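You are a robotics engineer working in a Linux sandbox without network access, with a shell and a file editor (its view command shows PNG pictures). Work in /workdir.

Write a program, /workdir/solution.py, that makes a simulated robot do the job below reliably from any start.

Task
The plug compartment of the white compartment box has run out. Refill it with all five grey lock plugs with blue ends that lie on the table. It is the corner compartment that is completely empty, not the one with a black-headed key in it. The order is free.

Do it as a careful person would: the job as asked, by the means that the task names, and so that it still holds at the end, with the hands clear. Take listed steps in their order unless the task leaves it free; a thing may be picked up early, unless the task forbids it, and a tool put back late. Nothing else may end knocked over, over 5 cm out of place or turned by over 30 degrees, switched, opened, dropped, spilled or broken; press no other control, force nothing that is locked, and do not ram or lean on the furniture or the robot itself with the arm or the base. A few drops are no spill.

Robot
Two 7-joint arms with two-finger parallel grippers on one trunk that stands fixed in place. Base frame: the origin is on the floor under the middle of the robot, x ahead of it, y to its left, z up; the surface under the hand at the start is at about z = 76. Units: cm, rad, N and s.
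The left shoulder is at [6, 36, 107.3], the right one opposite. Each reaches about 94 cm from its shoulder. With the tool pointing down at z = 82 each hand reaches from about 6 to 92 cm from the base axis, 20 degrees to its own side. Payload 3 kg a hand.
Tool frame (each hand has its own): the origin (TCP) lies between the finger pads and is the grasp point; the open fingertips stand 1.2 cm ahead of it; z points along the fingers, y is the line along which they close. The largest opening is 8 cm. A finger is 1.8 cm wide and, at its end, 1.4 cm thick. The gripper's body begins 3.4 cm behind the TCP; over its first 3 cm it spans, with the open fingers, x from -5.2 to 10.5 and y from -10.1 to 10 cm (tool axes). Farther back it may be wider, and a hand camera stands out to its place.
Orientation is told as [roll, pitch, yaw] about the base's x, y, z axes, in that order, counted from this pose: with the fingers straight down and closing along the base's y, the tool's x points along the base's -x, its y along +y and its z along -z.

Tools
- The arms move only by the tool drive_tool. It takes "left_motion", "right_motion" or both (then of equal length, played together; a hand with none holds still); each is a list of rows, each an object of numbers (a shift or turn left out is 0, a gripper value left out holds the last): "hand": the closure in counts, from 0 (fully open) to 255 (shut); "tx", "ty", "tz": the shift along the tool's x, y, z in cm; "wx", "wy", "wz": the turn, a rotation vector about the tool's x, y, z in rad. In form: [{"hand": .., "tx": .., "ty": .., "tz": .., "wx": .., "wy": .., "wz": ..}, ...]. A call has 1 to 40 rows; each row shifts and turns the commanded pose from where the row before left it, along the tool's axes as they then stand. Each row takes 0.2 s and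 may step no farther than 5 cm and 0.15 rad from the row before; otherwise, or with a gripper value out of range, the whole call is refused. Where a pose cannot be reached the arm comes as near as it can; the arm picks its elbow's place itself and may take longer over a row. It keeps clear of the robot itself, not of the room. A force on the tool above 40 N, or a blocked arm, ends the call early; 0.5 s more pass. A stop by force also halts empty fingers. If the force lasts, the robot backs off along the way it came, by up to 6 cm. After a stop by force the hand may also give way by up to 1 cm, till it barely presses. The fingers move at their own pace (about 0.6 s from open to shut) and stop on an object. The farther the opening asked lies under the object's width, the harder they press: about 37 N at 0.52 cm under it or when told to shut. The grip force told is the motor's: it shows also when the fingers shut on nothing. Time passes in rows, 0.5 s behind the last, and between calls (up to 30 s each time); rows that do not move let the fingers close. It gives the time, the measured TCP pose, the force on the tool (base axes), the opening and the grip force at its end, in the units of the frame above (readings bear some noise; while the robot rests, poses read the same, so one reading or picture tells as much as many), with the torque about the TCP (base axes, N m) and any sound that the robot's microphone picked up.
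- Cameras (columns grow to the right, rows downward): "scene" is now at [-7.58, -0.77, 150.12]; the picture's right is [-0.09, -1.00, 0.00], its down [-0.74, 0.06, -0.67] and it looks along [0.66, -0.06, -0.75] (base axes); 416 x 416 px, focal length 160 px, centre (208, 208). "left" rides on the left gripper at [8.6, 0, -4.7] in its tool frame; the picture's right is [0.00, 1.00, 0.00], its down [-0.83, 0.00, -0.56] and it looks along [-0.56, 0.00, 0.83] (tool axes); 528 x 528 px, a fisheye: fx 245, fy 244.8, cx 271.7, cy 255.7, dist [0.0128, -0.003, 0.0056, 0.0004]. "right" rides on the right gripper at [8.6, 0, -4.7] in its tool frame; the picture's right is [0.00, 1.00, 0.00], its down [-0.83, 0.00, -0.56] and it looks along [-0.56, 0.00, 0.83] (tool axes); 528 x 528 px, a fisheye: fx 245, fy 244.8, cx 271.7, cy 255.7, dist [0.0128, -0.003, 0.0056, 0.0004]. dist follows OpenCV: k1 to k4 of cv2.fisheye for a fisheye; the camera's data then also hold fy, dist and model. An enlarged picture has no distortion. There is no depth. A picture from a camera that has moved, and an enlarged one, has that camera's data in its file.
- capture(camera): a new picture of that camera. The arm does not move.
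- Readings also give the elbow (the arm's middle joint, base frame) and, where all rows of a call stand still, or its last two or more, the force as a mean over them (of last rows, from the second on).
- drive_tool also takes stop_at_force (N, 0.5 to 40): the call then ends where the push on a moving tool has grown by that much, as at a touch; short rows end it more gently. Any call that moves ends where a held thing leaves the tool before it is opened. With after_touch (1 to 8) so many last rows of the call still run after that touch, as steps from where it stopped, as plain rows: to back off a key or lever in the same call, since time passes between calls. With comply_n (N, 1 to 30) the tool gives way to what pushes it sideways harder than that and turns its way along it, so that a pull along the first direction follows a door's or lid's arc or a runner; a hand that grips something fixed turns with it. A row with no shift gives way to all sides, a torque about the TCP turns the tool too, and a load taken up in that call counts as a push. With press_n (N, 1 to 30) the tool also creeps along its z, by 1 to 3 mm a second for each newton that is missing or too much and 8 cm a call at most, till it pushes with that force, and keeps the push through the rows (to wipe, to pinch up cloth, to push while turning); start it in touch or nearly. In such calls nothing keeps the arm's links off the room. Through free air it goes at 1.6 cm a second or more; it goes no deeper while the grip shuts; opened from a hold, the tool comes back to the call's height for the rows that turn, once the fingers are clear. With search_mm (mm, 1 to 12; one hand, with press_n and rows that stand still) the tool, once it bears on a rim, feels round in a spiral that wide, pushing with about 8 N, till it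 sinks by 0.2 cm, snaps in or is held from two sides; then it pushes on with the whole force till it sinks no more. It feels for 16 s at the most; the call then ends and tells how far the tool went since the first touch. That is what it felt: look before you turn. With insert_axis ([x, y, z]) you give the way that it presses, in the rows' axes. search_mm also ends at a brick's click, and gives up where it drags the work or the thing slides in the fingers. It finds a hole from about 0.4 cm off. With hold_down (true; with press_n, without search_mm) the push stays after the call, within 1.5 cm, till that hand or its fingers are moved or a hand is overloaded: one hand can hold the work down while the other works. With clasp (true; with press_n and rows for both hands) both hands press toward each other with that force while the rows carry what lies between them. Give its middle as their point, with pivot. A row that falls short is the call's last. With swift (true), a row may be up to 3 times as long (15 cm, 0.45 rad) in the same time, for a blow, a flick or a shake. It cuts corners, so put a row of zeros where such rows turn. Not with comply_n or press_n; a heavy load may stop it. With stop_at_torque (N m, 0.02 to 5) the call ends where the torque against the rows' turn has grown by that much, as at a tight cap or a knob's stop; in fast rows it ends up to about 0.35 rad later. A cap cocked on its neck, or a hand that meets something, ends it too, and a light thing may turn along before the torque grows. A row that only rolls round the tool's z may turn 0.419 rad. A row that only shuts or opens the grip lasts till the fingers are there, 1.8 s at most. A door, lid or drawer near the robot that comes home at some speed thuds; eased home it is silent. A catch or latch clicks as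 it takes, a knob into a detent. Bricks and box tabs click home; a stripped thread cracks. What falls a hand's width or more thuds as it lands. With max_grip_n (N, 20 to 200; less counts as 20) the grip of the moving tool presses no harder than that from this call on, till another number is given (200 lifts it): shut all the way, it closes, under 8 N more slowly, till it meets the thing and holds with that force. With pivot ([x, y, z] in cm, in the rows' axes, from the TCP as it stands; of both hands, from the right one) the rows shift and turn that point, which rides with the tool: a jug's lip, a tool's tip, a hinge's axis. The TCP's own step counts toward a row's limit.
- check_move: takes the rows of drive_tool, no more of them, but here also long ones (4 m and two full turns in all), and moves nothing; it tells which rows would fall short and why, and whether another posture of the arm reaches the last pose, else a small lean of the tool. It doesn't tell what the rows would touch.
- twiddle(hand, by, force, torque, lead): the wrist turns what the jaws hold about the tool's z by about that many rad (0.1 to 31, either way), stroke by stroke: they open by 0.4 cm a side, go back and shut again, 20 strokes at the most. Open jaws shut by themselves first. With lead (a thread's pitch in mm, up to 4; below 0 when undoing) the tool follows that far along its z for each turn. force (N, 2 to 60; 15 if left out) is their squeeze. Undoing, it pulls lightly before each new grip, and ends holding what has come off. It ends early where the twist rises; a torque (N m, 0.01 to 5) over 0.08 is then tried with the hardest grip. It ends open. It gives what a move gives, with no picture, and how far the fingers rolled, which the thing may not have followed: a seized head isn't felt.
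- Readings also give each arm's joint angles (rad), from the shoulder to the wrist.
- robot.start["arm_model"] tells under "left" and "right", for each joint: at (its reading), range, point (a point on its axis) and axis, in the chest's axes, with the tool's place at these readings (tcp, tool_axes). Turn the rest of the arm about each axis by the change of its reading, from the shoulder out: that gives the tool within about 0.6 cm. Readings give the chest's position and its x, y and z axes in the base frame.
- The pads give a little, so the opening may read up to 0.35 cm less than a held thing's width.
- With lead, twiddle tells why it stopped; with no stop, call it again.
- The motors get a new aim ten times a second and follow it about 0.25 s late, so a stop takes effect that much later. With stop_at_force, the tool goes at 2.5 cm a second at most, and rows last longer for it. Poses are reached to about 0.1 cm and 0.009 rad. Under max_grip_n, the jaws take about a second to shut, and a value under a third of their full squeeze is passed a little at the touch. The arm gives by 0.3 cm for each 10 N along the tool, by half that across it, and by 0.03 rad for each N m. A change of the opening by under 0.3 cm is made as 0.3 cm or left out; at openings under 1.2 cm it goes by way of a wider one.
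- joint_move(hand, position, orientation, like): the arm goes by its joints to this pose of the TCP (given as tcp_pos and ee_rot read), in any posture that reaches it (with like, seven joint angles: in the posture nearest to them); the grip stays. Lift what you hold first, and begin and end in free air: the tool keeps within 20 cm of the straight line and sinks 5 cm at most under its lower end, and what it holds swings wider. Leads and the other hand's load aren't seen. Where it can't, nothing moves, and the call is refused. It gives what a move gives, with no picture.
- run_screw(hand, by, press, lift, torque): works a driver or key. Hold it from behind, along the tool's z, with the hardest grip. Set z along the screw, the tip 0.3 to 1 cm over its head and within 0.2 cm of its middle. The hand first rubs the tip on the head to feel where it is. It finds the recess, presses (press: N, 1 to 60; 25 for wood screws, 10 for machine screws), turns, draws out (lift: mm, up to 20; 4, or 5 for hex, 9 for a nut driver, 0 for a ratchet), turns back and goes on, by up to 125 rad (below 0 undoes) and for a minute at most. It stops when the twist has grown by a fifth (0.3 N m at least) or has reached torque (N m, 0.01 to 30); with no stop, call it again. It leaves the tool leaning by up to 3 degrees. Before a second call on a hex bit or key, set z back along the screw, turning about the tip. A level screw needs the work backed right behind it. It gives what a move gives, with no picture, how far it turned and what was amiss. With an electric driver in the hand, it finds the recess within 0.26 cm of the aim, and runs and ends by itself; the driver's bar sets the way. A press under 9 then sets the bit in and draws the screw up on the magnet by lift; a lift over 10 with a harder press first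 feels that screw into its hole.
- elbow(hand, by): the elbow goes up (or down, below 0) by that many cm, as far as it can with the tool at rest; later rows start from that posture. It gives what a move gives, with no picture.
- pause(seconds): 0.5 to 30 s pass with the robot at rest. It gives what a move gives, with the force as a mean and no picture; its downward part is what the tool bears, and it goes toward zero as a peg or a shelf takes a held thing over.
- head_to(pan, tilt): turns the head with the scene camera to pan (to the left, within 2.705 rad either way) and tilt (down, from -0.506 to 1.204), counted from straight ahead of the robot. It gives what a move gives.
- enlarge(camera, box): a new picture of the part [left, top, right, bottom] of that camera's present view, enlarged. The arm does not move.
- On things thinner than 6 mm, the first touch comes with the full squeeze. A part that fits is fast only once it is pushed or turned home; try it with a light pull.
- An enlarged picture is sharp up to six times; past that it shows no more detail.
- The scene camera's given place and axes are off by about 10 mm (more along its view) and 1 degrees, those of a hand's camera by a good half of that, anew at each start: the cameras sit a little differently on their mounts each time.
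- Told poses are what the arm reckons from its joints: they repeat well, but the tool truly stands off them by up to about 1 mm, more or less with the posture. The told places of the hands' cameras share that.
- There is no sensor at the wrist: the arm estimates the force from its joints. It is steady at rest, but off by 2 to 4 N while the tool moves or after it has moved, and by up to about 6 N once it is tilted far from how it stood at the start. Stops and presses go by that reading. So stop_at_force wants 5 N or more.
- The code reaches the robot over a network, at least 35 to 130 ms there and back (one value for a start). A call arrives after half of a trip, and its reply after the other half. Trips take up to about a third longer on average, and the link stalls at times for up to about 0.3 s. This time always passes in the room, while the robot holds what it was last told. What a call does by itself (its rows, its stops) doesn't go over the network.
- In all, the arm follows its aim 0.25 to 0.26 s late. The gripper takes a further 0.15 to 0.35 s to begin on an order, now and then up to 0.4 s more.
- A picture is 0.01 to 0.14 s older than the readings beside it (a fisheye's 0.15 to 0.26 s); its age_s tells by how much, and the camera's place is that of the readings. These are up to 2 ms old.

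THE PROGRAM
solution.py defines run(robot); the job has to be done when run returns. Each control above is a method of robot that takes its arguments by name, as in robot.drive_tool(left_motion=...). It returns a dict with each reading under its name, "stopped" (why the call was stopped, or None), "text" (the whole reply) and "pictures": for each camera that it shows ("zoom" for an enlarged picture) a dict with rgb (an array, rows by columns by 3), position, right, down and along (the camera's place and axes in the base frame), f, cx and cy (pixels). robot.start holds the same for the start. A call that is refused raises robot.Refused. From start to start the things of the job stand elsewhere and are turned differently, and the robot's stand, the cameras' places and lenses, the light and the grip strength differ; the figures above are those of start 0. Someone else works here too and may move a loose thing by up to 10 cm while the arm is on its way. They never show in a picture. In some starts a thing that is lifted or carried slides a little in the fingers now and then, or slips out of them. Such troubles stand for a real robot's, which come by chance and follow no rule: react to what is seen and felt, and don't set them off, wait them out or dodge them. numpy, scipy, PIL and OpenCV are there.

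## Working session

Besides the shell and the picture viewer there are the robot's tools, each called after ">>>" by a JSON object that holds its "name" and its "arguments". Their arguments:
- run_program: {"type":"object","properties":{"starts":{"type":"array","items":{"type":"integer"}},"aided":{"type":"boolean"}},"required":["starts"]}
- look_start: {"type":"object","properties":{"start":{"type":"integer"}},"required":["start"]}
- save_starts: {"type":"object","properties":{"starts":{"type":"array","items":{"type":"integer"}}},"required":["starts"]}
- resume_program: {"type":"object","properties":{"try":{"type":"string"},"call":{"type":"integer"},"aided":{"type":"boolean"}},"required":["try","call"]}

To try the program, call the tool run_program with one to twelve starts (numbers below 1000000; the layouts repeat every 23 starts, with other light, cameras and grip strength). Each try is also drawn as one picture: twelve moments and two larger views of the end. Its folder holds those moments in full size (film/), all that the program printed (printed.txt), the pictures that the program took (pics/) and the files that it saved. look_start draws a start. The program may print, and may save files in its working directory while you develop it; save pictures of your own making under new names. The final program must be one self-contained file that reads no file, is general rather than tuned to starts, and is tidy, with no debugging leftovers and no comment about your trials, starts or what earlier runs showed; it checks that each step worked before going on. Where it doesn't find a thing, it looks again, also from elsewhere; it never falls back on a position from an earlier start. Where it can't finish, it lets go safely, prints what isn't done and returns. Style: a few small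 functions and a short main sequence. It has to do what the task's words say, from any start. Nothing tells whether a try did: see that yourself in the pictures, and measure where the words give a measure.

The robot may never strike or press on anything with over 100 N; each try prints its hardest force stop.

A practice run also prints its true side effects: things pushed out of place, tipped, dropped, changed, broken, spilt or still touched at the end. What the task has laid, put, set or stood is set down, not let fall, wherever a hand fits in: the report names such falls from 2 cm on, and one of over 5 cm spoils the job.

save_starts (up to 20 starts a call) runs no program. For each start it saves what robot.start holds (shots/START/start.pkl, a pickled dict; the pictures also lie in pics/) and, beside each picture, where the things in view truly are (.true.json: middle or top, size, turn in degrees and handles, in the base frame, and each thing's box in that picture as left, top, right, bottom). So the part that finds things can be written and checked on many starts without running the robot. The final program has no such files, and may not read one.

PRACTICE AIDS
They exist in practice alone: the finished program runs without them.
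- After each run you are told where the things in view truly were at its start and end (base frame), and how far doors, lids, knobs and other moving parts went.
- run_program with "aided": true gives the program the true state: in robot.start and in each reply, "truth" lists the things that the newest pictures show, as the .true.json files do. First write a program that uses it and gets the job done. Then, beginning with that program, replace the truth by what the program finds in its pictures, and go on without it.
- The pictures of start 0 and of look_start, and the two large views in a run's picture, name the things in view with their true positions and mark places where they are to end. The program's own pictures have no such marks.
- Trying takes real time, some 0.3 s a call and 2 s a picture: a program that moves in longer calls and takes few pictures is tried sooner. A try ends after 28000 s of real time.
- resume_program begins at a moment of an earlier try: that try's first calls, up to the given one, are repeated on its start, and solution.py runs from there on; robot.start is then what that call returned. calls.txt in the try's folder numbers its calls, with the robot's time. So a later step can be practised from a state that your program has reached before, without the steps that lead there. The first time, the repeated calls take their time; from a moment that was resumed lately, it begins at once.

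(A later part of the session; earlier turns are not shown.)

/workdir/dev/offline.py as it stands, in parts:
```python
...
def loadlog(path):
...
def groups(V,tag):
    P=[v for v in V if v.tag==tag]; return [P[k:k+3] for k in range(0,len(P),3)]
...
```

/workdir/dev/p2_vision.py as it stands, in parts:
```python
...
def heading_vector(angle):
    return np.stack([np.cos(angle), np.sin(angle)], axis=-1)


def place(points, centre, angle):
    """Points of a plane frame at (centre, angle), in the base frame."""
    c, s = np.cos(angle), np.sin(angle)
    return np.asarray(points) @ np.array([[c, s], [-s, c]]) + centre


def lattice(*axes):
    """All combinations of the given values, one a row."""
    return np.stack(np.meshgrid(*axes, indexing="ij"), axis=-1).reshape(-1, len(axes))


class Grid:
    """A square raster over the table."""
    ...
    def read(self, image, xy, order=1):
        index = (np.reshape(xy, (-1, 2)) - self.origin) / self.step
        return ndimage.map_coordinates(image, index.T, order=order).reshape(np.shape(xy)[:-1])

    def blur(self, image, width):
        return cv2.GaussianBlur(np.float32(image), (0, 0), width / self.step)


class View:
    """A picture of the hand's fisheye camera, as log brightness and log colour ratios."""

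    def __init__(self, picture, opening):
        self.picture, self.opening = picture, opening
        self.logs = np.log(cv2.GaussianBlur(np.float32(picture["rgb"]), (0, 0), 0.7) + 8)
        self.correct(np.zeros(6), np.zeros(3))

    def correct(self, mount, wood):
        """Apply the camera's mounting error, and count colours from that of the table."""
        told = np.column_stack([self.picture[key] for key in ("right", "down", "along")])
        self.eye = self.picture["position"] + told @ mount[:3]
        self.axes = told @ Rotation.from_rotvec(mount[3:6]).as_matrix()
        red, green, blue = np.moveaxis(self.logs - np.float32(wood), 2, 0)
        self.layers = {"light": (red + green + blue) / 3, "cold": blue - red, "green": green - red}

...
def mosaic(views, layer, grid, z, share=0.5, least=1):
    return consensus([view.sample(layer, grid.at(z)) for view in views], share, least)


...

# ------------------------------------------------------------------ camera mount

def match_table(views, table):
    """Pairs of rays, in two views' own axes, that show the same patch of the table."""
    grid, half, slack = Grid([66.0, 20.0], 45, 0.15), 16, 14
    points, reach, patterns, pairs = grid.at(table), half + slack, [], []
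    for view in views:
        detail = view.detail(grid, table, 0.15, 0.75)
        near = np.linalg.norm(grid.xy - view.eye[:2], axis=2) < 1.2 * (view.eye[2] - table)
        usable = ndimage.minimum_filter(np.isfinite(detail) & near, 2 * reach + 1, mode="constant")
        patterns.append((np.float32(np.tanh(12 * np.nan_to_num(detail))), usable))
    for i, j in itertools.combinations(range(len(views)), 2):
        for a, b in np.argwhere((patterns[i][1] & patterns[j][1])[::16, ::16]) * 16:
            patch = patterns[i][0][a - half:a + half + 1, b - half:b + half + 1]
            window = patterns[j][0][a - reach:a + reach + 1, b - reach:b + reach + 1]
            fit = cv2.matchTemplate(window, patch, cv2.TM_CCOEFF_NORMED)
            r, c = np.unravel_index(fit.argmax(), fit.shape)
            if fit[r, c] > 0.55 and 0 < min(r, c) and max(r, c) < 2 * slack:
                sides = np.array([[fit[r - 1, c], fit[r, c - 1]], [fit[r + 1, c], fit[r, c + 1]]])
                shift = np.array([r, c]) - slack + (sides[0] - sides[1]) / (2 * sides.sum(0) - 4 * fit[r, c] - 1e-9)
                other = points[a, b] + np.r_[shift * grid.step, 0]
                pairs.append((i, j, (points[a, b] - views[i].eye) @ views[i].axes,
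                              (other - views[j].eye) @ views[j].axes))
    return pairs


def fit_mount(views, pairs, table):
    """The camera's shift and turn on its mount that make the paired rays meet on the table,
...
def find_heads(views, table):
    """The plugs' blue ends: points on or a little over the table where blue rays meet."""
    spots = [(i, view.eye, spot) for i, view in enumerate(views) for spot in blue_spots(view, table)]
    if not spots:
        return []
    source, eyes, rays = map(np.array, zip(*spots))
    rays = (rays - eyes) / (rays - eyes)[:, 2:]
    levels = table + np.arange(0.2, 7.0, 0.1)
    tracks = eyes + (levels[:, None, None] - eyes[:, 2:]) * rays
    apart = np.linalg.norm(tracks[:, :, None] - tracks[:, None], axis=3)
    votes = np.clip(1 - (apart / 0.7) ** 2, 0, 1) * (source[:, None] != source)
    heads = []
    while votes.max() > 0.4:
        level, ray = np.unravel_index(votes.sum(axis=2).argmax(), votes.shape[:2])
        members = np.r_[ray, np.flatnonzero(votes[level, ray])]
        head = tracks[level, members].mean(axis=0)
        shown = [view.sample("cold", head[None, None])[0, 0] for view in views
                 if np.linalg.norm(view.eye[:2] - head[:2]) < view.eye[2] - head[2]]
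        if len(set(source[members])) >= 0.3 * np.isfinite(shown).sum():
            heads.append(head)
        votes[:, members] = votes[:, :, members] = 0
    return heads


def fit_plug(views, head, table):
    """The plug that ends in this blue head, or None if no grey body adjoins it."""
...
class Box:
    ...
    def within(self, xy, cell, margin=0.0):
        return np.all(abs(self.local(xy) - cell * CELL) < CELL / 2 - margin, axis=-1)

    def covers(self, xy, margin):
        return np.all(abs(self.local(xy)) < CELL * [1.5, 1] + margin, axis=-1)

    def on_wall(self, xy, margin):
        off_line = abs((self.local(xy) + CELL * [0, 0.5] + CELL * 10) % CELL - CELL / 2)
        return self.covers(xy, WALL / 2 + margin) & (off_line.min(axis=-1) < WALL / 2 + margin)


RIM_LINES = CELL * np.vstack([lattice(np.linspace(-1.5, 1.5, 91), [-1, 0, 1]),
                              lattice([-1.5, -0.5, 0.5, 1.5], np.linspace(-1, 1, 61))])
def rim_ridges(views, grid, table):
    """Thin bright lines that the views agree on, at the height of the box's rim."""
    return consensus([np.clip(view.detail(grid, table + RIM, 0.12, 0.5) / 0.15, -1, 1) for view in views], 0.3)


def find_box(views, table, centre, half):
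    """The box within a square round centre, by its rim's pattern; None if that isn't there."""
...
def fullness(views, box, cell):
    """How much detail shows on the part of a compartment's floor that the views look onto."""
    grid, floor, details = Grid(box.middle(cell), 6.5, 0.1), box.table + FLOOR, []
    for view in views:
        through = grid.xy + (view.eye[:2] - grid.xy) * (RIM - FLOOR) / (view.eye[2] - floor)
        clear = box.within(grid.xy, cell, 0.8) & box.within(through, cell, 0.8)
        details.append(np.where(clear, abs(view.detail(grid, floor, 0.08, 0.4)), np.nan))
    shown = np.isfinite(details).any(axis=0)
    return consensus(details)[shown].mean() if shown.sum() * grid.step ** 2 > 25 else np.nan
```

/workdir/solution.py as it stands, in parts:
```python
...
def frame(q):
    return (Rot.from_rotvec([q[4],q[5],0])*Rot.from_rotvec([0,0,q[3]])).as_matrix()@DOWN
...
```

View /tmp/m2.png

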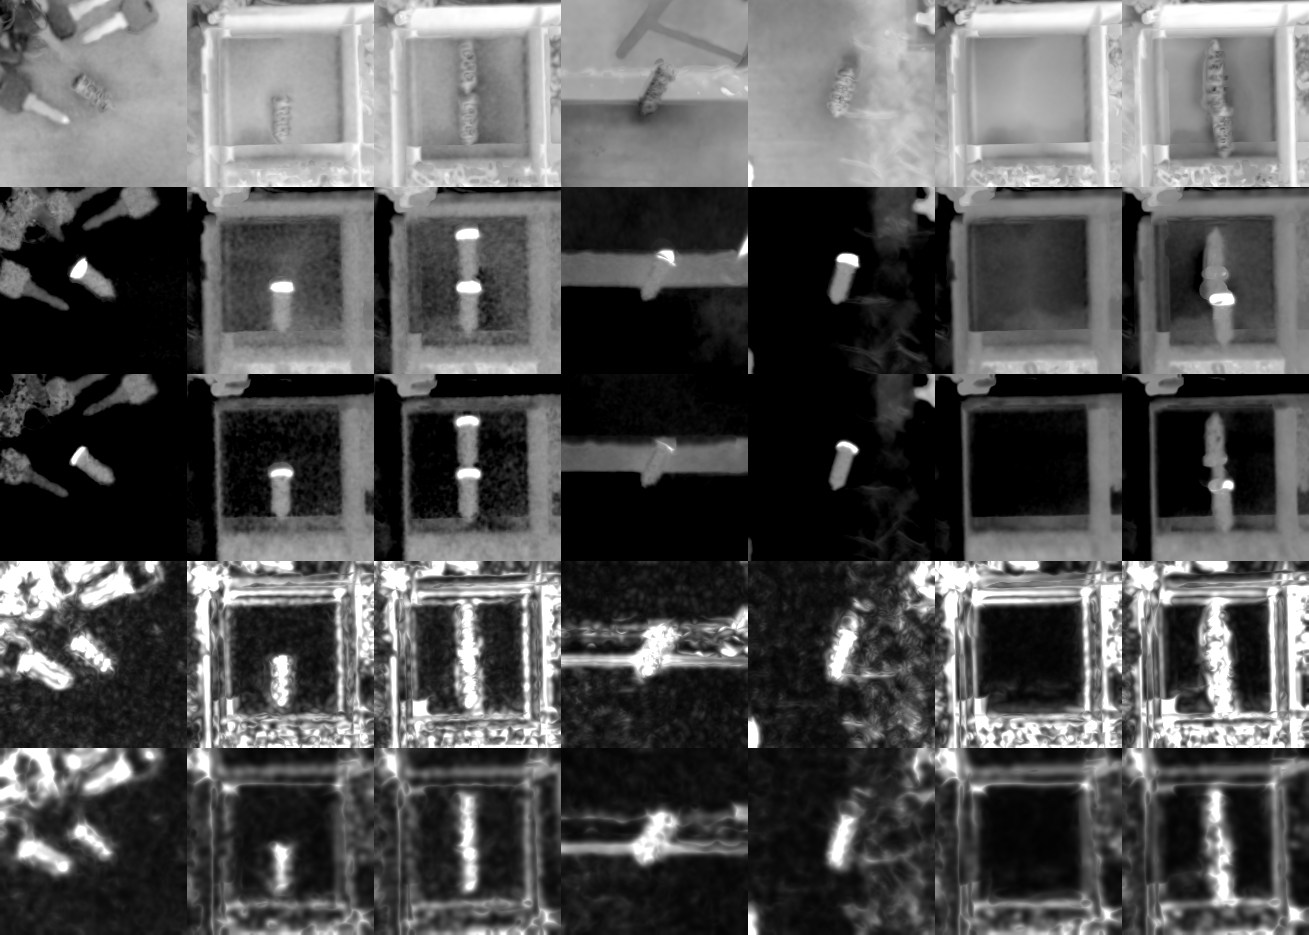

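```bash
cd /workdir/dev; cat > p1_head.py <<'E'
"""Refill the empty corner compartment of the box with the five blue-ended lock plugs.

The left hand does the work and sees with its own camera. Lengths are in cm and angles in rad.
A pose is [x, y, z, yaw, lean about x, lean about y] of the TCP in the base frame, counted from
the fingers pointing straight down.
"""
import itertools
from collections import namedtuple

import cv2
import numpy as np
from scipy import ndimage
from scipy.optimize import least_squares, minimize
from scipy.spatial.transform import Rotation

PLUGS = 5
PLUG_LENGTH, PLUG_WIDTH = 3.3, 1.15
AXIS_HEIGHT = 0.67              # of a lying plug, over what it lies on
HEAD_OFFSET = 1.45              # from a plug's middle to the middle of its blue end

CELL = np.array([8.97, 9.55])   # pitch of the box's 3 x 2 compartments, along and across
WALL, RIM, FLOOR = 0.35, 4.8, 0.3
CORNERS = np.array([[-1, -0.5], [-1, 0.5], [1, -0.5], [1, 0.5]])    # in pitches from its middle

TABLE_GUESS = 76.0
WORK_MIDDLE, WORK_HALF = np.array([68.0, 16.0]), 48.0   # the square in front of the left arm
SURVEY_HEIGHT, LOOK_HEIGHT = 24.0, 16.0                 # of the TCP over the table

SHOULDER = np.array([6.0, 36.0, 107.3])
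WRIST_BEHIND, WRIST_ASIDE = 20.7, 8.8   # the wrist joint, from the TCP
MAX_STRETCH = 71.4                      # shoulder to wrist
YAW_RANGE = (-4.0, 0.9)
PARKED = np.array([38.0, -55.0, 108.0, 0.0, 0.0, 0.0])
FULL_OPENING, FINGERTIP = 8.0, 1.2
TOUCH_FORCE = 6.0
RELEASE_GAP = 0.7
MAX_DROP = 1.8
DOWN = np.diag([-1.0, 1.0, -1.0])
UP = np.array([0.0, 0.0, 1.0, 0.0, 0.0, 0.0])

# Stations of a survey: distance from the shoulder, bearing and yaw in degrees.
SURVEY = [(50, 15, 0), (50, -20, 0), (62, -45, 0), (78, -30, 0), (80, -10, 0), (80, 10, 0), (78, -8, -90),
          (78, 8, -180), (78, -12, -180), (80, -32, -180), (66, -42, -180), (58, -10, -180), (52, -38, -90)]
WIDER_SURVEY = [(38, -60, -90), (36, -20, -90), (38, 20, -45), (45, 45, 30), (66, 30, 30), (80, 22, -30),
                (66, 8, -90), (82, 0, -135), (82, -20, -135), (82, -42, -90), (74, -55, -135), (56, -58, -180),
                (66, -28, -135), (45, -35, -180), (45, 5, -180), (66, 22, -135)]

# Ways to take a plug: the hand's turn from it in degrees, the opening, the width held, a penalty.
GRIPS = [(0, 2.7, PLUG_WIDTH, 0.0), (0, 2.0, PLUG_WIDTH, 0.3),
         (15, 2.7, PLUG_WIDTH, 0.25), (-15, 2.7, PLUG_WIDTH, 0.25),
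         (30, 3.2, PLUG_WIDTH, 0.6), (-30, 3.2, PLUG_WIDTH, 0.6),
         (90, 4.7, PLUG_LENGTH, 0.6), (90, 4.0, PLUG_LENGTH, 0.9),
         (80, 4.7, PLUG_LENGTH, 0.9), (100, 4.7, PLUG_LENGTH, 0.9)]

Plug = namedtuple("Plug", "centre heading")
Grasp = namedtuple("Grasp", "pose opening width load")  # load: the plug's axis in the tool frame


class Trouble(Exception):
    """A step did not work out."""


E
python3 - <<'E'
s=open('/workdir/dev/p2_vision.py').read()
s=s.replace("""    grid, half, slack = Grid([66.0, 20.0], 45, 0.15), 16, 14""","""    grid, half, slack = Grid(WORK_MIDDLE, WORK_HALF, 0.15), 16, 14""")
s=s.replace('''# ------------------------------------------------------------------ camera mount
''','''def clutter(views, grid, z):
    """Where on the level z no view sees the table's colour, from 0 to 1."""
    return np.clip((grid.blur(mosaic(views, "cold", grid, z, 0), 0.1) - 0.07) / 0.1, 0, 1)


def carve(views, grid, table):
    """How high things stand at the most: a column ends where the views look through it at the table."""
    heights = np.zeros(grid.xy.shape[:2], np.float32)
    solid = np.ones(heights.shape, bool)
    for height in np.arange(0.5, 13, 0.7):
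        hides_table = grid.blur(mosaic(views, "cold", grid, table + height, 0.2, 3), 0.25) > 0.15
        solid = hides_table & ndimage.binary_dilation(solid, iterations=2)
        heights[solid] = height + 0.35
    return heights


# ------------------------------------------------------------------ camera mount
''')
s=s.replace('''        self.layers = {"light": (red + green + blue) / 3, "cold": blue - red, "green": green - red}''','''        self.layers = {"light": (red + green + blue) / 3, "cold": blue - red}''')
s=s.replace('''    """A picture of the hand's fisheye camera, as log brightness and log colour ratios."""''','''    """A picture of the hand's fisheye camera, as log brightness and log ratio of blue to red."""''')
s=s.replace('''        if len(set(source[members])) >= 0.3 * np.isfinite(shown).sum():
''','''        is_new = all(np.linalg.norm(head[:2] - other[:2]) > 1.1 for other in heads)
        if is_new and len(set(source[members])) >= 0.3 * np.isfinite(shown).sum():
''')
s+='''def rim_is_there(view, box):
    """Whether a single view still shows the rim where the box is taken to be."""
    grid = Grid(box.centre, 20, 0.15)
    ridges = grid.read(rim_ridges([view], grid, box.table), place(RIM_LINES, box.centre, box.angle))
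    rim_is_there.dbg = ridges[ridges != 0].mean()
    return ridges.any() and ridges[ridges != 0].mean() > 0.38


'''
s=s.replace("else np.nan\n\ndef rim_is","else np.nan\n\n\ndef rim_is")
open('/workdir/dev/p2_vision.py','w').write(s)
E
tail -22 p2_vision.py
cat > p3_arm.py <<'E'
# ------------------------------------------------------------------ the arm

def frames(poses):
    """The tool's axes, as columns, at one pose or at several."""
    turns = np.asarray(poses)[..., [4, 5, 3]]
    return (Rotation.from_rotvec(turns * [1, 1, 0]) * Rotation.from_rotvec(turns * [0, 0, 1])).as_matrix() @ DOWN


def carried(points, poses):
    """Points of the tool frame, in the base frame at each of the poses."""
    return poses[..., None, :3] + points @ frames(poses).swapaxes(-1, -2)


def make_poses(xy, z, yaw, pitch, roll):
    """Poses that pitch about the fingers' closing line and roll across it."""
    lean = pitch[:, None] * heading_vector(yaw + np.pi / 2) + roll[:, None] * heading_vector(yaw)
    return np.column_stack([xy, np.full(len(yaw), z), yaw, lean])


def reachable(poses):
    axis = frames(poses)[..., 2]
    arm = poses[..., :3] - WRIST_BEHIND * axis - SHOULDER
    along, aside = np.sum(arm * axis, axis=-1), np.linalg.norm(np.cross(arm, axis), axis=-1)
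    in_range = (poses[..., 3] > YAW_RANGE[0]) & (poses[..., 3] < YAW_RANGE[1])
    return in_range & (np.hypot(along, aside - WRIST_ASIDE) < MAX_STRETCH)


def viewpoint(distance, bearing, z, yaw):
    """The pose at this distance and bearing from the shoulder, leaning out where it is far."""
    distance = min(distance, 82)
    lean = np.radians(2 * max(distance - 74, 0))
    return np.r_[SHOULDER[:2] + distance * heading_vector(bearing), z, yaw,
                 lean * heading_vector(bearing - np.pi / 2)]


class Arm:
    """One arm with its gripper and its camera."""

    def __init__(self, robot, side):
        self.robot, self.side, self.reply = robot, side, robot.start
        self.mount, self.wood = np.zeros(6), np.zeros(3)

    @property
    def opening(self):
        return self.reply[self.side + "_gripper_width"]

    @property
    def holding(self):
        return self.opening > 0.6 and self.reply[self.side + "_finger_force"] > 10

    @property
    def pose(self):
        turn = Rotation.from_euler("xyz", self.reply[self.side + "_ee_rot"])
        x, y, z = turn.apply([0, 0, 1])
        lean = np.array([-y, x, 0]) / np.sinc(np.arccos(min(z, 1)) / np.pi)
        yaw = (Rotation.from_rotvec(-lean) * turn).as_rotvec()[2]
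        least = np.mean(YAW_RANGE) - np.pi
        return np.r_[self.reply[self.side + "_tcp_pos"], (yaw - least) % (2 * np.pi) + least, lean[:2]]

    def drive(self, rows, **options):
        for first in range(0, len(rows), 40):
            self.reply = self.robot.drive_tool(**{self.side + "_motion": rows[first:first + 40]}, **options)
            if self.reply["stopped"]:
                break

    def follow(self, poses, step, **options):
        path = [self.pose]
        for goal in poses:
            gap = goal - path[-1]
            count = max(np.linalg.norm(gap[:3]) / step, (abs(gap[3]) + np.linalg.norm(gap[4:])) / 0.12)
            path.extend(np.linspace(path[-1], goal, int(count) + 2)[1:])
        axes = frames(path)
        shifts = np.einsum("nij,ni->nj", axes[:-1], np.diff(path, axis=0)[:, :3])
        turns = Rotation.from_matrix(axes[:-1].swapaxes(1, 2) @ axes[1:]).as_rotvec()
        rows = [dict(zip(("tx", "ty", "tz", "wx", "wy", "wz"), row)) for row in np.hstack([shifts, turns]).tolist()]
        self.drive(rows + [{}, {}], **options)

    def move(self, *poses, step=3.5):
        """Go through the poses in free air."""
        self.follow(poses, step)
        error = self.pose - poses[-1]
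        if self.reply["stopped"] or np.linalg.norm(error[:3]) > 1 or np.linalg.norm(error[3:]) > 0.1:
            raise Trouble(f"the hand did not arrive: {self.reply['stopped'] or 'out of reach'}")

    def rise(self, z):
        if self.pose[2] < z - 0.5:
            self.follow([self.pose + (z - self.pose[2]) * UP], 1.5)

    def lower(self, pose):
        """Go down gently to the pose or to a touch; gives the height that is left."""
        for _ in range(3):
            before = self.pose[2]
            self.follow([pose], 0.35, stop_at_force=TOUCH_FORCE)
            if not self.reply["stopped"] or self.pose[2] - pose[2] < 0.4 or before - self.pose[2] < 0.3:
                break
        return self.pose[2] - pose[2]

    def grip(self, opening):
        self.drive([{"hand": round(255 * (1 - min(opening / FULL_OPENING, 1)))}, {}, {}])

    def look(self):
        view = View(self.robot.capture(camera=self.side)["pictures"][self.side], self.opening)
        view.correct(self.mount, self.wood)
        return view

    def look_from(self, poses):
        views = []
        self.rise(poses[0][2])
        for pose in poses:
            self.follow([pose], 3.5)
            views.append(self.look())
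        return views

    def sweep(self, stations, table):
        return self.look_from([viewpoint(distance, np.radians(bearing), table + SURVEY_HEIGHT, np.radians(yaw))
                               for distance, bearing, yaw in stations])

    def look_at(self, xy, z):
        """Views of a spot from three sides."""
        x, y = xy[:2] - SHOULDER[:2]
        yaws = np.linspace(0, -np.pi, 3)[::1 if self.pose[3] > -np.pi / 2 else -1]
        return self.look_from([viewpoint(np.hypot(x, y), np.arctan2(y, x), z, yaw) for yaw in yaws])


E
cat > p4_plan.py <<'E'
# ------------------------------------------------------------------ planning

HAND_BODY = np.vstack([lattice([-2, 0, 2], np.linspace(-10.2, 10.2, 25), [-3.4]),
                       lattice([-5.2, -4.3, -3.4], [-1.55, -0.5, 0.5, 1.55], [-4.6, -8.2]),
                       lattice([7.3, 8.3, 9.3], [-1.25, 0, 1.25], [-4.9]), lattice([11], [-1.25, 0, 1.25], [-6.4])])


def hand_points(opening):
    """Points on the underside of the fingers, the gripper's body and the camera, in the tool frame."""
    sections = [(0.9, 1.4, FINGERTIP), (0.9, 1.4, -0.6), (1.0, 2.0, -1.45), (1.05, 2.6, -2.3)]
    finger = np.vstack([lattice([-half, 0, half], opening / 2 + np.array([0, 0.5, 1]) * thick, [z])
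                        for half, thick, z in sections])
    return np.vstack([finger, finger * [1, -1, 1], HAND_BODY])


def fingertip_sweep(width, opening):
    """Points that the fingertips pass between the open and the holding position."""
    tip = lattice(np.linspace(-0.9, 0.9, 5), np.linspace(width / 2 + 0.3, opening / 2 + 1.4, 5), [FINGERTIP])
    return np.vstack([tip, tip * [1, -1, 1]])


def least_height(points, poses, heights):
    """The lowest TCP height at each pose at which the tool's points clear the given heights."""
    points = carried(points, poses)
    return poses[:, 2] + (heights(points[..., :2]) - points[..., 2]).max(axis=1)


def crowding(points, poses, grid, occupied):
    """How much the tool's points come down on things, at each pose."""
    values = grid.read(grid.blur(occupied, 0.25), carried(points, poses)[..., :2])
    return values.max(axis=1) + values.mean(axis=1)


def likeness(poses, failed):
    """How many of the poses that have failed each pose resembles."""
    return sum(np.linalg.norm((poses - other) * [1, 1, 0, 4, 0, 0], axis=1) < 1.2 for other in failed)


def plan_grasp(bench, plug, views):
    """The grasp within reach that keeps the hand clearest of the things round the plug."""
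    grid, ground = Grid(plug.centre, 6, 0.1), plug.centre[2] - AXIS_HEIGHT
    along, across = np.moveaxis(place(grid.xy - plug.centre[:2], 0, -plug.heading), 2, 0)
    others = clutter(views, grid, ground + 0.45) * (np.hypot(np.maximum(abs(along) - 1.2, 0), across) > 0.9)
    options = []
    for turn, opening, width, penalty in GRIPS:
        half_turns, pitch, roll, shift = lattice(np.arange(-3, 4), np.radians(np.arange(-45, 46, 3)),
                                                 np.radians([-8, 0, 8]), np.linspace(-0.7, 0.7, 5)).T
        yaw = plug.heading + np.radians(turn) + np.pi * half_turns
        aside = shift * (0.5 if width == PLUG_LENGTH else 1)
        poses = make_poses(plug.centre[:2] + aside[:, None] * heading_vector(yaw), 0, yaw, pitch, roll)
        points = hand_points(opening)
        deepest = least_height(points, poses, lambda xy: ground + 0.15)
        raised = np.maximum(least_height(points, poses, bench.heights) - deepest, 0)
        poses[:, 2] = deepest + np.minimum(raised, 0.3)
        pads_too_high = carried(points[points[:, 2] == FINGERTIP], poses)[..., 2].min(axis=1) > ground + 0.5
        cost = (penalty + abs(pitch) + 4 * abs(roll) + 0.4 * abs(shift) + 0.02 * abs(yaw + 2.5) + 0.5 * raised
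                + 6 * np.maximum(raised - 0.3, 0) + 2.5 * crowding(fingertip_sweep(width, opening), poses, grid, others)
                + likeness(poses, bench.failed))
        cost[~reachable(poses) | pads_too_high | (raised > 1.5)] = np.inf
        options.append((cost.min(), poses[cost.argmin()], opening, width))
    cost, pose, opening, width = min(options, key=lambda option: option[0])
    plan_grasp.dbg = [option[0] for option in options]
    if cost == np.inf:
        raise Trouble("the hand cannot get at this plug")
    axis = np.r_[heading_vector(pose[3] + (np.pi / 2 if width == PLUG_LENGTH else 0)), 0]
    load = (plug.centre - pose[:3] + np.outer(np.linspace(-0.5, 0.5, 7), PLUG_LENGTH * axis)) @ frames(pose)
    return Grasp(pose, opening, width, load - [0, load[:, 1].mean(), 0])


def plan_release(bench, grasp, spots, floor, allowed, views):
    """The pose that lays the plug lowest on a free part of the floor, and how far it then drops."""
    spot, yaw, pitch, roll = lattice(np.arange(len(spots)), np.radians(np.arange(-225, 46, 15)),
                                     np.radians(np.arange(-32, 33, 4)), np.radians([-6, 0, 6])).T
    poses = make_poses(spots[spot.astype(int)], floor + 4, yaw, pitch, roll)
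    poses = poses[reachable(poses) & allowed(carried(grasp.load, poses)[..., :2]).all(axis=1)]
    opening = grasp.width + RELEASE_GAP
    poses[:, 2] = np.maximum(least_height(hand_points(opening), poses, lambda xy: np.maximum(bench.heights(xy), floor)),
                             least_height(grasp.load, poses, lambda xy: floor + AXIS_HEIGHT - 0.1))
    drop = carried(grasp.load, poses)[..., 2].mean(axis=1) - floor - AXIS_HEIGHT
    poses, drop = poses[reachable(poses) & (drop < MAX_DROP)], drop[reachable(poses) & (drop < MAX_DROP)]
    if not len(poses):
        raise Trouble("the plug cannot be set down there in this grip")
    grid = Grid(spots.mean(axis=0), 8, 0.1)
    occupied = clutter(views, grid, floor + AXIS_HEIGHT) * allowed(grid.xy)
    outline = np.vstack([grasp.load + [x, y, 0] for x, y in lattice([-0.3, 0.3], [-0.4, 0.4])])
    cost = (drop + 0.5 * np.linalg.norm(poses[:, 4:], axis=1) + 0.03 * abs(poses[:, 3] - grasp.pose[3])
            + 1.2 * crowding(outline, poses, grid, occupied)
            + 0.6 * crowding(fingertip_sweep(grasp.width, opening), poses, grid, occupied)
            - 0.1 * np.linalg.norm(poses[:, :2] - spots.mean(axis=0), axis=1) + likeness(poses, bench.failed))
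    plan_release.dbg = cost.min(), drop[cost.argmin()]
    return poses[cost.argmin()]


def plan_route(bench, grasp, start, goal):
    """A level arc from over start to over goal that passes over bare table where it can."""
    bends = (start[:2] + goal[:2]) / 2 + lattice(np.linspace(-30, 30, 13), np.linspace(-30, 30, 13))
    share = np.linspace(0, 1, 21)[:, None]
    routes = np.tile(start + share * (goal - start), (len(bends), 1, 1))
    routes[..., :2] = (1 - share) ** 2 * start[:2] + 2 * share * (1 - share) * bends[:, None] + share ** 2 * goal[:2]
    routes[..., 2] = bench.table + RIM + 2
    lengths = np.linalg.norm(np.diff(routes[..., :2], axis=1), axis=2)
    too_far = ~reachable(routes.reshape(-1, 6)).reshape(len(bends), -1)
    route = routes[np.sum(lengths * (1 + 6 * bench.is_busy(routes[:, 1:, :2]) + 50 * too_far[:, 1:]), axis=1).argmin()]
    points = np.vstack([hand_points(grasp.width), grasp.load + [0, 0, AXIS_HEIGHT]])
    route[:, 2] = 1 + least_height(points, route, lambda xy: np.maximum(bench.heights(xy), bench.table + RIM)).max()
    return route


E
cat > p5_steps.py <<'E'
# ------------------------------------------------------------------ the job

class Bench:
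    """What is known of the table, the box and the things round them."""

    def __init__(self, arm):
        self.arm, self.grid, self.failed = arm, Grid(WORK_MIDDLE, WORK_HALF, 0.3), []
        self.table = self.box = self.cell = None

    def calibrate(self, views):
        """Find the table's colour, feel its height at a bare spot and fit the camera's mounting."""
        arm, pairs = self.arm, match_table(views, TABLE_GUESS)
        if len(pairs) < 30:
            raise Trouble("the table's surface is not made out")
        arm.wood = np.median([view.logs[60:300, 120:420] for view in views], axis=(0, 1, 2))
        mount, flat = fit_mount(views, pairs, TABLE_GUESS)
        for view in views:
            view.correct(mount, arm.wood)
        room = ndimage.distance_transform_edt(carve(views, self.grid, TABLE_GUESS) == 0) * self.grid.step
        off_centre = np.linalg.norm(flat - np.median(flat, axis=0), axis=1)
        near = np.linalg.norm(flat - SHOULDER[:2], axis=1) < 70
        self.bare = flat[np.argmax(near * np.minimum(self.grid.read(room, flat), 11) - 0.05 * off_centre)]
        touch = np.r_[self.bare, TABLE_GUESS + FINGERTIP, 0, 0, 0]
        arm.move(touch + LOOK_HEIGHT * UP, touch + 3 * UP)
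        left = arm.lower(touch - 2 * UP)
        self.table = arm.pose[2] - FINGERTIP
        arm.rise(self.table + LOOK_HEIGHT)
        if not 0.4 < left < 3.6:
            raise Trouble("the table is not felt")
        arm.mount = fit_mount(views, pairs, self.table)[0]
        for view in views:
            view.correct(arm.mount, arm.wood)

    def survey(self, wide):
        """Look over the table; gives the blue ends outside the compartment, the farthest first."""
        views = self.arm.sweep(SURVEY + WIDER_SURVEY * wide, self.table or TABLE_GUESS)
        if self.box is None:
            self.calibrate(views)
        self.locate_box(views, WORK_MIDDLE, WORK_HALF)
        things = carve(views, self.grid, self.table) * ~self.box.covers(self.grid.xy, 3)
        self.tall = ndimage.maximum_filter(np.where(things > 2.6, things, 0), 7)
        self.busy = ndimage.maximum_filter(np.float32(things > 0), 17)
        self.look_at_box()
        heads = [head for head in find_heads(views, self.table) if not self.box.within(head[:2], self.cell)]
        return sorted(heads, key=lambda head: -np.linalg.norm(head - SHOULDER))

    def locate_box(self, views, centre, half):
        """Find the box; the first time, also which of its corner compartments is the empty one."""
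        box = find_box(views, self.table, centre, half)
        if box is None:
            raise Trouble("the box is not found")
        if self.box is None:
            contents = np.nan_to_num([fullness(views, box, cell) for cell in CORNERS], nan=np.inf)
            self.dbg = contents
            if contents.min() > 0.04:
                raise Trouble("no corner compartment is seen to be empty")
            self.cell = CORNERS[contents.argmin()]
        elif np.cos(box.angle - self.box.angle) < 0:
            box.angle += np.pi
        self.box = box

    def look_at_box(self):
        """Look into the compartment, following the box if it has been moved."""
        for _ in range(3):
            middle = self.box.middle(self.cell)
            self.cell_views = self.arm.look_at(middle, self.table + LOOK_HEIGHT + 3)
            self.locate_box(self.cell_views, self.box.centre, 30)
            if np.linalg.norm(self.box.middle(self.cell) - middle) < 2:
                return
        raise Trouble("the box does not stay in its place")

    def heights(self, xy):
        """The height that the hand has to stay above."""
        return self.table + np.where(self.box.on_wall(xy, 0.35), RIM + 0.2, self.grid.read(self.tall, xy, 0))

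    def is_busy(self, xy):
        """Where a plug that slipped would fall among other things."""
        return (self.grid.read(self.busy, xy, 0) > 0) | (self.box.covers(xy, 1) & ~self.box.within(xy, self.cell))


def inspect(bench, spot):
    """The plug outside the compartment that lies nearest to the spot, and close views of it."""
    for _ in range(3):
        views = bench.arm.look_at(spot, bench.table + LOOK_HEIGHT)
        heads = [head for head in find_heads(views, bench.table)
                 if np.linalg.norm(head[:2] - spot[:2]) < 14 and not bench.box.within(head[:2], bench.cell)]
        plugs = [plug for plug in (fit_plug(views, head, bench.table) for head in heads) if plug]
        if not plugs:
            break
        plug = min(plugs, key=lambda plug: np.linalg.norm(plug.centre - spot))
        if np.linalg.norm(plug.centre - spot) < 4:
            return plug, views
        spot = plug.centre
    raise Trouble("no plug is seen where one was")


def pick(bench, plug, grasp):
    """Take the plug, after a last look that it still lies as it did."""
    arm, axis = bench.arm, frames(grasp.pose)[:, 2]
    hover = grasp.pose + np.r_[7 * axis / axis[2], 0, 0, 0]
    arm.grip(grasp.opening)
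    arm.move(hover + (arm.pose[2] - hover[2]) * UP, hover)
    now = fit_plug([arm.look()], plug.centre + np.r_[HEAD_OFFSET * heading_vector(plug.heading), 0], bench.table)
    pick.dbg = now and (now.centre - plug.centre, now.heading - plug.heading, fit_plug.dbg)
    if not now or np.linalg.norm(now.centre - plug.centre) > 0.6 or np.cos(now.heading - plug.heading) < 0.93:
        raise Trouble("the plug has moved")
    arm.move(grasp.pose + 5 * UP)
    if arm.lower(grasp.pose) < 0.4:
        arm.grip(0)
        if arm.holding and abs(arm.opening - grasp.width) < 0.45:
            return
        arm.grip(grasp.opening)
    bench.failed.append(grasp.pose)
    raise Trouble("the plug was not gripped")


def carry(bench, grasp, goal):
    """Bring the plug to over the goal."""
    arm = bench.arm
    route = plan_route(bench, grasp, arm.pose, goal)
    arm.rise(route[0, 2])
    if arm.holding:
        arm.move(*route[1:], step=2.5)
    if not arm.holding:
        raise Trouble("the plug has slipped out")


def set_down(bench, pose):
    """Lower the plug and let go of it; False if the way down is blocked."""
    arm, above = bench.arm, bench.arm.pose
    left = arm.lower(pose)
    if not arm.holding:
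        raise Trouble("the plug has slipped out")
    if left > 1.5:
        bench.failed.append(pose)
    else:
        arm.grip(arm.opening + RELEASE_GAP)
    arm.rise(above[2])
    return left <= 1.5


def lay_in_compartment(bench, grasp):
    for margin in (0.6, 1.0, 1.4, 1.8):
        box, cell = bench.box, bench.cell
        spots = place(lattice(*[np.linspace(-3, 3, 11)] * 2), box.middle(cell), box.angle)
        pose = plan_release(bench, grasp, spots, bench.table + FLOOR, lambda xy: box.within(xy, cell, margin),
                            bench.cell_views)
        carry(bench, grasp, pose)
        if rim_is_there(bench.arm.look(), box) and set_down(bench, pose):
            return
        bench.look_at_box()
    raise Trouble("the way into the compartment is blocked")


def lay_aside(bench, grasp):
    """Set the plug down on the bare table, where it can be taken anew."""
    views = bench.arm.look_at(bench.bare, bench.table + LOOK_HEIGHT)
    for _ in range(3):
        spots = bench.bare + lattice(*[np.linspace(-4, 4, 5)] * 2)
        pose = plan_release(bench, grasp, spots, bench.table, lambda xy: ~bench.box.covers(xy, 4), views)
        carry(bench, grasp, pose)
        if set_down(bench, pose):
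            return


def transfer(bench, spot):
    """Bring one plug into the compartment; whatever happens, end with the hand empty and raised."""
    arm = bench.arm
    try:
        plug, views = inspect(bench, spot)
        grasp = plan_grasp(bench, plug, views)
        pick(bench, plug, grasp)
        try:
            lay_in_compartment(bench, grasp)
        finally:
            if arm.holding:
                lay_aside(bench, grasp)
    finally:
        arm.rise(bench.table + LOOK_HEIGHT)
        arm.grip(FULL_OPENING)


def run(robot):
    Arm(robot, "right").follow([PARKED], 3.5)
    bench, laid, loose = Bench(Arm(robot, "left")), 0, []
    wide = False
    for _ in range(6):
        try:
            loose = bench.survey(wide)
        except Trouble as trouble:
            print("Looking again:", trouble)
            wide = True
            continue
        if not loose and (laid >= PLUGS or wide):
            break
        wide = not loose
        for spot in loose:
            try:
                transfer(bench, spot)
                laid += 1
                bench.look_at_box()
            except Trouble as trouble:
                print("Will try again:", trouble)
    print(f"{laid} of {PLUGS} plugs are laid in the compartment; {len(loose)} seen outside it.")
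E
cat > wrap.py <<'E'


# ---- dev logging
import pickle, time, traceback
LOG = []
def _t(arm): return '%.0f' % arm.reply['clock']
def _wrap(owner, name, after):
    fn = owner[name] if isinstance(owner, dict) else getattr(owner, name)
    def w(*a, **k):
        try:
            r = fn(*a, **k)
        except Trouble as e:
            try: after(w, 'TROUBLE', *a)
            except Exception: pass
            raise
        try: after(w, r, *a)
        except Exception as e: print('dbgerr', name, e)
        return r
    if isinstance(owner, dict): owner[name] = w
    else: setattr(owner, name, w)
np.set_printoptions(suppress=True, linewidth=200, precision=2)
G = globals()
TAG = ['survey']
def _look(w, v, arm): LOG.append(dict(tag=TAG[0], pic=v.picture, rd={k: x for k, x in arm.reply.items() if k not in ('pictures', 'truth')}, truth=None))
_wrap(Arm, 'look', _look)
def _tagged(owner, name, tag):
    fn = owner[name] if isinstance(owner, dict) else getattr(owner, name)
    def w(*a, **k):
        old = TAG[0]; TAG[0] = tag
        try: return fn(*a, **k)
        finally: TAG[0] = old
    if isinstance(owner, dict): owner[name] = w
    else: setattr(owner, name, w)
_tagged(G, 'inspect', 'plug'); _tagged(Bench, 'look_at_box', 'box'); _tagged(G, 'lay_in_compartment', 'overbox'); _tagged(G, 'lay_aside', 'aside'); _tagged(G, 'pick', 'hover')
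def _survey(w, r, b, wide):
    print('S', _t(b.arm), 'tab %.2f' % b.table, 'full', b.dbg * 10, 'cell', b.box.middle(b.cell), 'heads', *(np.round(h, 1) for h in r) if r != 'TROUBLE' else '')
_wrap(Bench, 'survey', _survey)
def _pick(w, r, b, plug, g):
    d = G['pick'].dbg
    print('P', _t(b.arm), plug.centre, '%.0f' % np.degrees(plug.heading), 'q', g.pose[2:], g.opening, 'c%.1f' % min(G['plan_grasp'].dbg),
          'hov', d and '%.2f %.0f %.1f/%.1f' % (np.linalg.norm(d[0]), (np.degrees(d[1]) + 180) % 360 - 180, *d[2]), 'e%.2f' % np.linalg.norm((b.arm.pose - g.pose)[:3]), 'w', b.arm.opening, r or '')
_wrap(G, 'pick', _pick)
def _set(w, r, b, pose):
    print('  D', pose[:2] - b.box.middle(b.cell), pose[2:], 'c%.1f d%.1f' % G['plan_release'].dbg, 'rim%.2f' % G['rim_is_there'].dbg, 'left%.2f' % LEFT[0], '' if r is True else r)
_wrap(G, 'set_down', _set)
LEFT = [0]
def _lower(w, r, arm, pose): LEFT[0] = r
_wrap(Arm, 'lower', _lower)
def _rim(w, r, *a):
    if not r: print('  rim low', G['rim_is_there'].dbg)
_wrap(G, 'rim_is_there', _rim)
def _follow(w, r, arm, poses, step):
    e = arm.pose - poses[-1]
    if step > 0.4 and (arm.reply['stopped'] or np.linalg.norm(e[:3]) > 0.4 or np.linalg.norm(e[3:]) > 0.04): print('  !follow', _t(arm), poses[-1], e, (arm.reply['stopped'] or '')[:150], arm.opening, arm.reply['left_joint angles'])
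_wrap(Arm, 'follow', _follow)
_run = run
def run(robot):
    try: _run(robot)
    except Exception: traceback.print_exc(file=__import__('sys').stdout)
    pickle.dump(LOG, open('log.pkl', 'wb'))
E
cat > build.sh <<'E'
#!/bin/bash
cd /workdir/dev
if [ "$1" = dev ]; then cat p[0-9]_*.py wrap.py > ../solution.py; else cat p[0-9]_*.py | grep -v '\.dbg = ' > ../solution.py; fi
python3 -c "import ast;ast.parse(open('/workdir/solution.py').read())"; wc -l ../solution.py
E
chmod +x build.sh; ./build.sh dev; df -h /workdir | tail -1; du -sh ../runs
```

```text
    return Box(best.x[:2], best.x[2], table) if -best.fun > 0.2 else None


def fullness(views, box, cell):
    """How much detail shows on the part of a compartment's floor that the views look onto."""
    grid, floor, details = Grid(box.middle(cell), 6.5, 0.1), box.table + FLOOR, []
    for view in views:
        through = grid.xy + (view.eye[:2] - grid.xy) * (RIM - FLOOR) / (view.eye[2] - floor)
        clear = box.within(grid.xy, cell, 0.8) & box.within(through, cell, 0.8)
        details.append(np.where(clear, abs(view.detail(grid, floor, 0.08, 0.4)), np.nan))
    shown = np.isfinite(details).any(axis=0)
    return consensus(details)[shown].mean() if shown.sum() * grid.step ** 2 > 25 else np.nan


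def rim_is_there(view, box):
    """Whether a single view still shows the rim where the box is taken to be."""
    grid = Grid(box.centre, 20, 0.15)
    ridges = grid.read(rim_ridges([view], grid, box.table), place(RIM_LINES, box.centre, box.angle))
    rim_is_there.dbg = ridges[ridges != 0].mean()
    return ridges.any() and ridges[ridges != 0].mean() > 0.38


850 ../solution.py
/dev/vda        252G  1.8G   80G   3% /
347M	../runs
```

```bash
cd /workdir/dev; ls -la p*_*.py wrap.py build.sh; wc -l p*_*.py; cat > t1.py <<'E'
from offline import *
import sys
def bench_of(V,Sv):
    b=Bench(None); b.table=76.0; b.locate_box(Sv,WORK_MIDDLE,WORK_HALF)
    things=carve(Sv,b.grid,76.0)*~b.box.covers(b.grid.xy,3)
    b.tall=ndimage.maximum_filter(np.where(things>2.6,things,0),7); b.busy=ndimage.maximum_filter(np.float32(things>0),17)
    return b
for f in sys.argv[1:]:
    V,Sv=loadlog(f); t=time.time(); b=bench_of(V,Sv); print(f,b.box.middle(b.cell),b.dbg*10,'t%.1f'%(time.time()-t))
    B=groups(V,'box'); H=[v for v in V if v.tag=='hover']
    for k,vs in enumerate(groups(V,'plug')):
        mid=np.mean([v.rd['left_tcp_pos'] for v in vs],axis=0)
        ps=[p for p in (fit_plug(vs,h,76.0) for h in find_heads(vs,76.0) if not b.box.within(h[:2],b.cell)) if p]
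        if not ps: print('none',mid); continue
        p=min(ps,key=lambda p:np.linalg.norm(p.centre-mid))
        t=time.time()
        try: g=plan_grasp(b,p,vs)
        except Trouble as e: print(p,e); continue
        t1=time.time()
        print(p.centre,'%.0f'%np.degrees(p.heading),g.pose,g.opening,np.array(plan_grasp.dbg))
        if k<len(H):
            now=fit_plug([H[k]],p.centre+np.r_[HEAD_OFFSET*heading_vector(p.heading),0],76.0); print('   hover',now and (now.centre-p.centre,now.heading-p.heading),np.array(fit_plug.dbg))
        box,cell=b.box,b.cell
        spots=place(lattice(*[np.linspace(-3,3,11)]*2),box.middle(cell),box.angle)
        t2=time.time()
        try: q=plan_release(b,g,spots,76.3,lambda xy:box.within(xy,cell,0.6),B[min(k,len(B)-1)])
        except Trouble as e: print(e); continue
        t3=time.time(); r=plan_route(b,g,g.pose,q)
        print('   rel',q[:2]-box.middle(cell),q[2:],np.array(plan_release.dbg),'route',r[10,:3],'t %.1f %.1f %.1f'%(t1-t,t3-t2,time.time()-t3))
    for vs in B[:2]:
        bx=find_box(vs,76.0,b.box.centre,30); print('  box',bx and bx.centre-b.box.centre,find_box.dbg)
E
python3 t1.py ../runs/007_start{8,22,5}/log.pkl
```

```text
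-rwxr-xr-x 1 agent agent   250 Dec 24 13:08 build.sh
-rw-r--r-- 1 agent agent  2802 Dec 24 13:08 p1_head.py
-rw-r--r-- 1 agent agent 14337 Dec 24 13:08 p2_vision.py
-rw-r--r-- 1 agent agent  5241 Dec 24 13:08 p3_arm.py
-rw-r--r-- 1 agent agent  6737 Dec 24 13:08 p4_plan.py
-rw-r--r-- 1 agent agent  8815 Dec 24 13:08 p5_steps.py
-rw-r--r-- 1 agent agent  2881 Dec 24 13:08 wrap.py
   62 p1_head.py
  292 p2_vision.py
  124 p3_arm.py
  108 p4_plan.py
  204 p5_steps.py
  790 total
../runs/007_start8/log.pkl [81.42  9.83] [0.69 0.91 0.19 0.81] t1.7
[59.62 17.37 76.67] 342 [59.62 17.37 77.35 -3.46 -0.    0.  ] 2.7 [0.02 0.32 0.26 0.27 0.61 0.63 1.08 1.2  2.16 1.03]
   hover (array([-0.22,  0.1 ,  0.  ]), np.float64(-0.012846028640927543)) [0.95 0.93]
   rel [-0.04  1.8 ] [77.6  -1.83  0.   -0.  ] [-0.18 -0.05] route [65.5  24.5  83.35] t 1.1 1.9 0.0
[51.81 29.91 76.67] 51 [51.81 29.91 77.35 -1.99  0.   -0.  ] 2.7 [0.43 0.67 0.41 1.2  0.73 1.47 0.84 1.14 1.43 0.93]
   hover (array([-0.19, -0.08,  0.  ]), np.float64(-0.03846702334315055)) [0.96 1.35]
   rel [2.4  0.06] [77.91 -3.14  0.   -0.14] [0.57 0.27] route [60.32 24.9  83.54] t 1.1 1.8 0.0
[58.53 12.05 76.67] 338 [58.53 12.05 77.35 -3.53 -0.    0.  ] 2.7 [0.02 0.32 0.27 0.28 0.61 0.63 0.85 1.04 1.14 1.15]
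   hover (array([-0.16, -0.03,  0.  ]), np.float64(0.033283409769522265)) [0.97 1.31]
   rel [-0.64  1.79] [77.6  -1.57  0.    0.  ] [ 1.42 -0.05] route [57.15 21.83 83.35] t 1.1 1.7 0.0
[51.51  3.32 76.67] 112 [51.51  3.32 77.35 -1.19  0.    0.  ] 2.7 [0.03 0.33 0.28 0.28 0.63 0.65 0.63 0.93 0.92 0.94]
   hover (array([ 0.1 , -0.15,  0.  ]), np.float64(-0.001599113758095294)) [0.97 1.53]
   rel [-0.04  1.8 ] [77.6  -1.57  0.    0.  ] [ 1.36 -0.05] route [58.94 22.48 83.35] t 1.0 1.8 0.0
[89.14 21.56 76.67] 205 [89.14 21.56 77.63 -2.45  0.3  -0.36] 2.7 [0.82 1.   0.79 1.74 1.62 3.7  2.73 2.27 3.7  3.21]
   hover (array([-0.2 , -0.06,  0.  ]), np.float64(-0.004304740651991601)) [0.83 1.14]
   rel [-0.06  2.4 ] [78.39 -1.31  0.09 -0.08] [1.51 0.54] route [82.75 11.9  83.98] t 1.0 1.8 0.0
  box [0.12 0.  ] 0.670150101184845
  box [0.15 0.  ] 0.6855024695396423
../runs/007_start22/log.pkl [81.47  9.89] [0.73 1.01 0.13 0.92] t1.4
[94.71 26.56 76.67] 90 [94.37 26.62 78.42 -3.31  0.03 -0.69] 4.7 [  inf   inf   inf   inf   inf   inf  8.43  9.27  8.31 12.24]
   hover (array([0.2 , 2.98, 0.  ]), np.float64(2.88608855966335)) [0.5  0.37]
   rel [ 0.01 -0.6 ] [78.57  0.79 -0.17  0.02] [ 0.13 -0.05] route [90.42 22.96 84.83] t 1.1 1.5 0.0
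[55.33 -7.06 76.67] 284 [55.33 -7.06 77.35 -1.33  0.    0.  ] 2.7 [0.02 0.32 0.39 0.27 0.94 0.61 1.86 1.12 7.48 0.9 ]
   hover (array([ 0.08, -0.42,  0.  ]), np.float64(0.047905332837638426)) [0.78 1.32]
   rel [0.56 1.81] [77.75 -1.57 -0.07 -0.  ] [-0.   0.1] route [56.17 17.32 83.42] t 1.0 1.7 0.0
[45.63 20.13 76.67] 282 [45.63 20.13 77.35 -1.37  0.    0.  ] 2.7 [0.02 0.32 0.28 0.27 0.63 0.61 0.61 0.91 0.91 0.91]
   hover (array([-0.01,  0.2 ,  0.  ]), np.float64(0.0051271079336512315)) [0.18 1.49]
   rel [-0.64  1.79] [77.6  -1.57  0.    0.  ] [ 1.34 -0.05] route [73.23 20.9  83.35] t 1.1 1.8 0.0
[83.21 21.71 76.67] 343 [83.21 21.71 77.6  -3.44 -0.    0.  ] 2.7 [0.16 0.47 0.39 0.42 0.74 0.75 0.62 0.91 1.   0.92]
   hover (array([-0.16,  0.09,  0.  ]), np.float64(-0.07454400946954731)) [0.97 1.12]
   rel [-0.64  1.79] [77.8  -1.57  0.    0.  ] [ 1.25 -0.1 ] route [82.02 14.19 83.6 ] t 1.1 1.7 0.0
Plug(centre=array([90.05,  3.19, 76.67]), heading=np.float64(1.661849059657662)) the hand cannot get at this plug
  box [0.11 0.02] 0.6917877197265625
  box [0.11 0.01] 0.6758829951286316
../runs/007_start5/log.pkl [81.52  9.96] [0.77 1.1  0.14 0.99] t1.6
[92.22 35.25 76.67] 78 [91.87 35.26 77.61 -3.18 -0.02 -0.42] 4.7 [ inf  inf  inf  inf  inf 3.97 3.42 3.71 3.96 3.07]
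   hover (array([-0.19,  0.02,  0.  ]), np.float64(-0.00032603080403625917)) [0.87 1.1 ]
   rel [ 0.01 -0.6 ] [78.46 -2.36 -0.17  0.02] [0.57 0.51] route [81.7  27.31 83.86] t 1.1 1.6 0.0
[54.26 21.65 76.67] 162 [54.26 21.65 77.35 -3.46 -0.    0.  ] 2.7 [0.02 0.32 0.26 0.27 0.61 0.63 0.61 0.91 0.91 0.92]
   hover None [0.14 0.72]
   rel [ 2.41 -0.54] [78.46 -3.14 -0.1  -0.14] [1.05 0.82] route [81.6  23.03 83.54] t 1.1 1.8 0.0
[59.42  9.53 76.67] 341 [59.42  9.53 77.35 -3.48 -0.    0.  ] 2.7 [0.02 0.32 0.26 0.27 0.61 0.88 0.74 1.04 1.03 1.11]
   hover (array([-0.19,  0.18,  0.  ]), np.float64(-0.09866956539562466)) [0.95 0.71]
   rel [-2.4  -0.06] [77.6  -3.14  0.   -0.  ] [ 1.51 -0.05] route [64.27 22.22 83.35] t 1.1 1.8 0.0
[57.05 -7.54 76.67] 127 [57.05 -7.54 77.86 -0.92 -0.29 -0.22] 2.7 [0.53 0.83 0.98 0.54 1.28 0.78 0.61 0.91 0.91 0.92]
   hover (array([ 0.1 , -0.07,  0.  ]), np.float64(0.016717025370913685)) [0.98 1.48]
   rel [-1.24  1.77] [78.82 -2.09  0.17  0.02] [1.51 0.81] route [58.66 17.1  84.49] t 1.1 1.7 0.0
[62.54 -5.67 76.67] 327 [62.54 -5.67 77.6  -3.71 -0.    0.  ] 2.7 [0.15 0.45 0.37 0.57 0.61 0.78 1.17 1.03 1.03 1.56]
   hover (array([-0.3 ,  0.15,  0.  ]), np.float64(-0.04191224184604536)) [0.96 1.06]
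   rel [-0.64  1.79] [77.8  -1.57  0.    0.  ] [ 2.05 -0.1 ] route [69.21 18.04 83.6 ] t 1.1 1.8 0.0
  box [ 0.09 -0.01] 0.6558746099472046
  box [0.06 0.01] 0.6259613633155823
```

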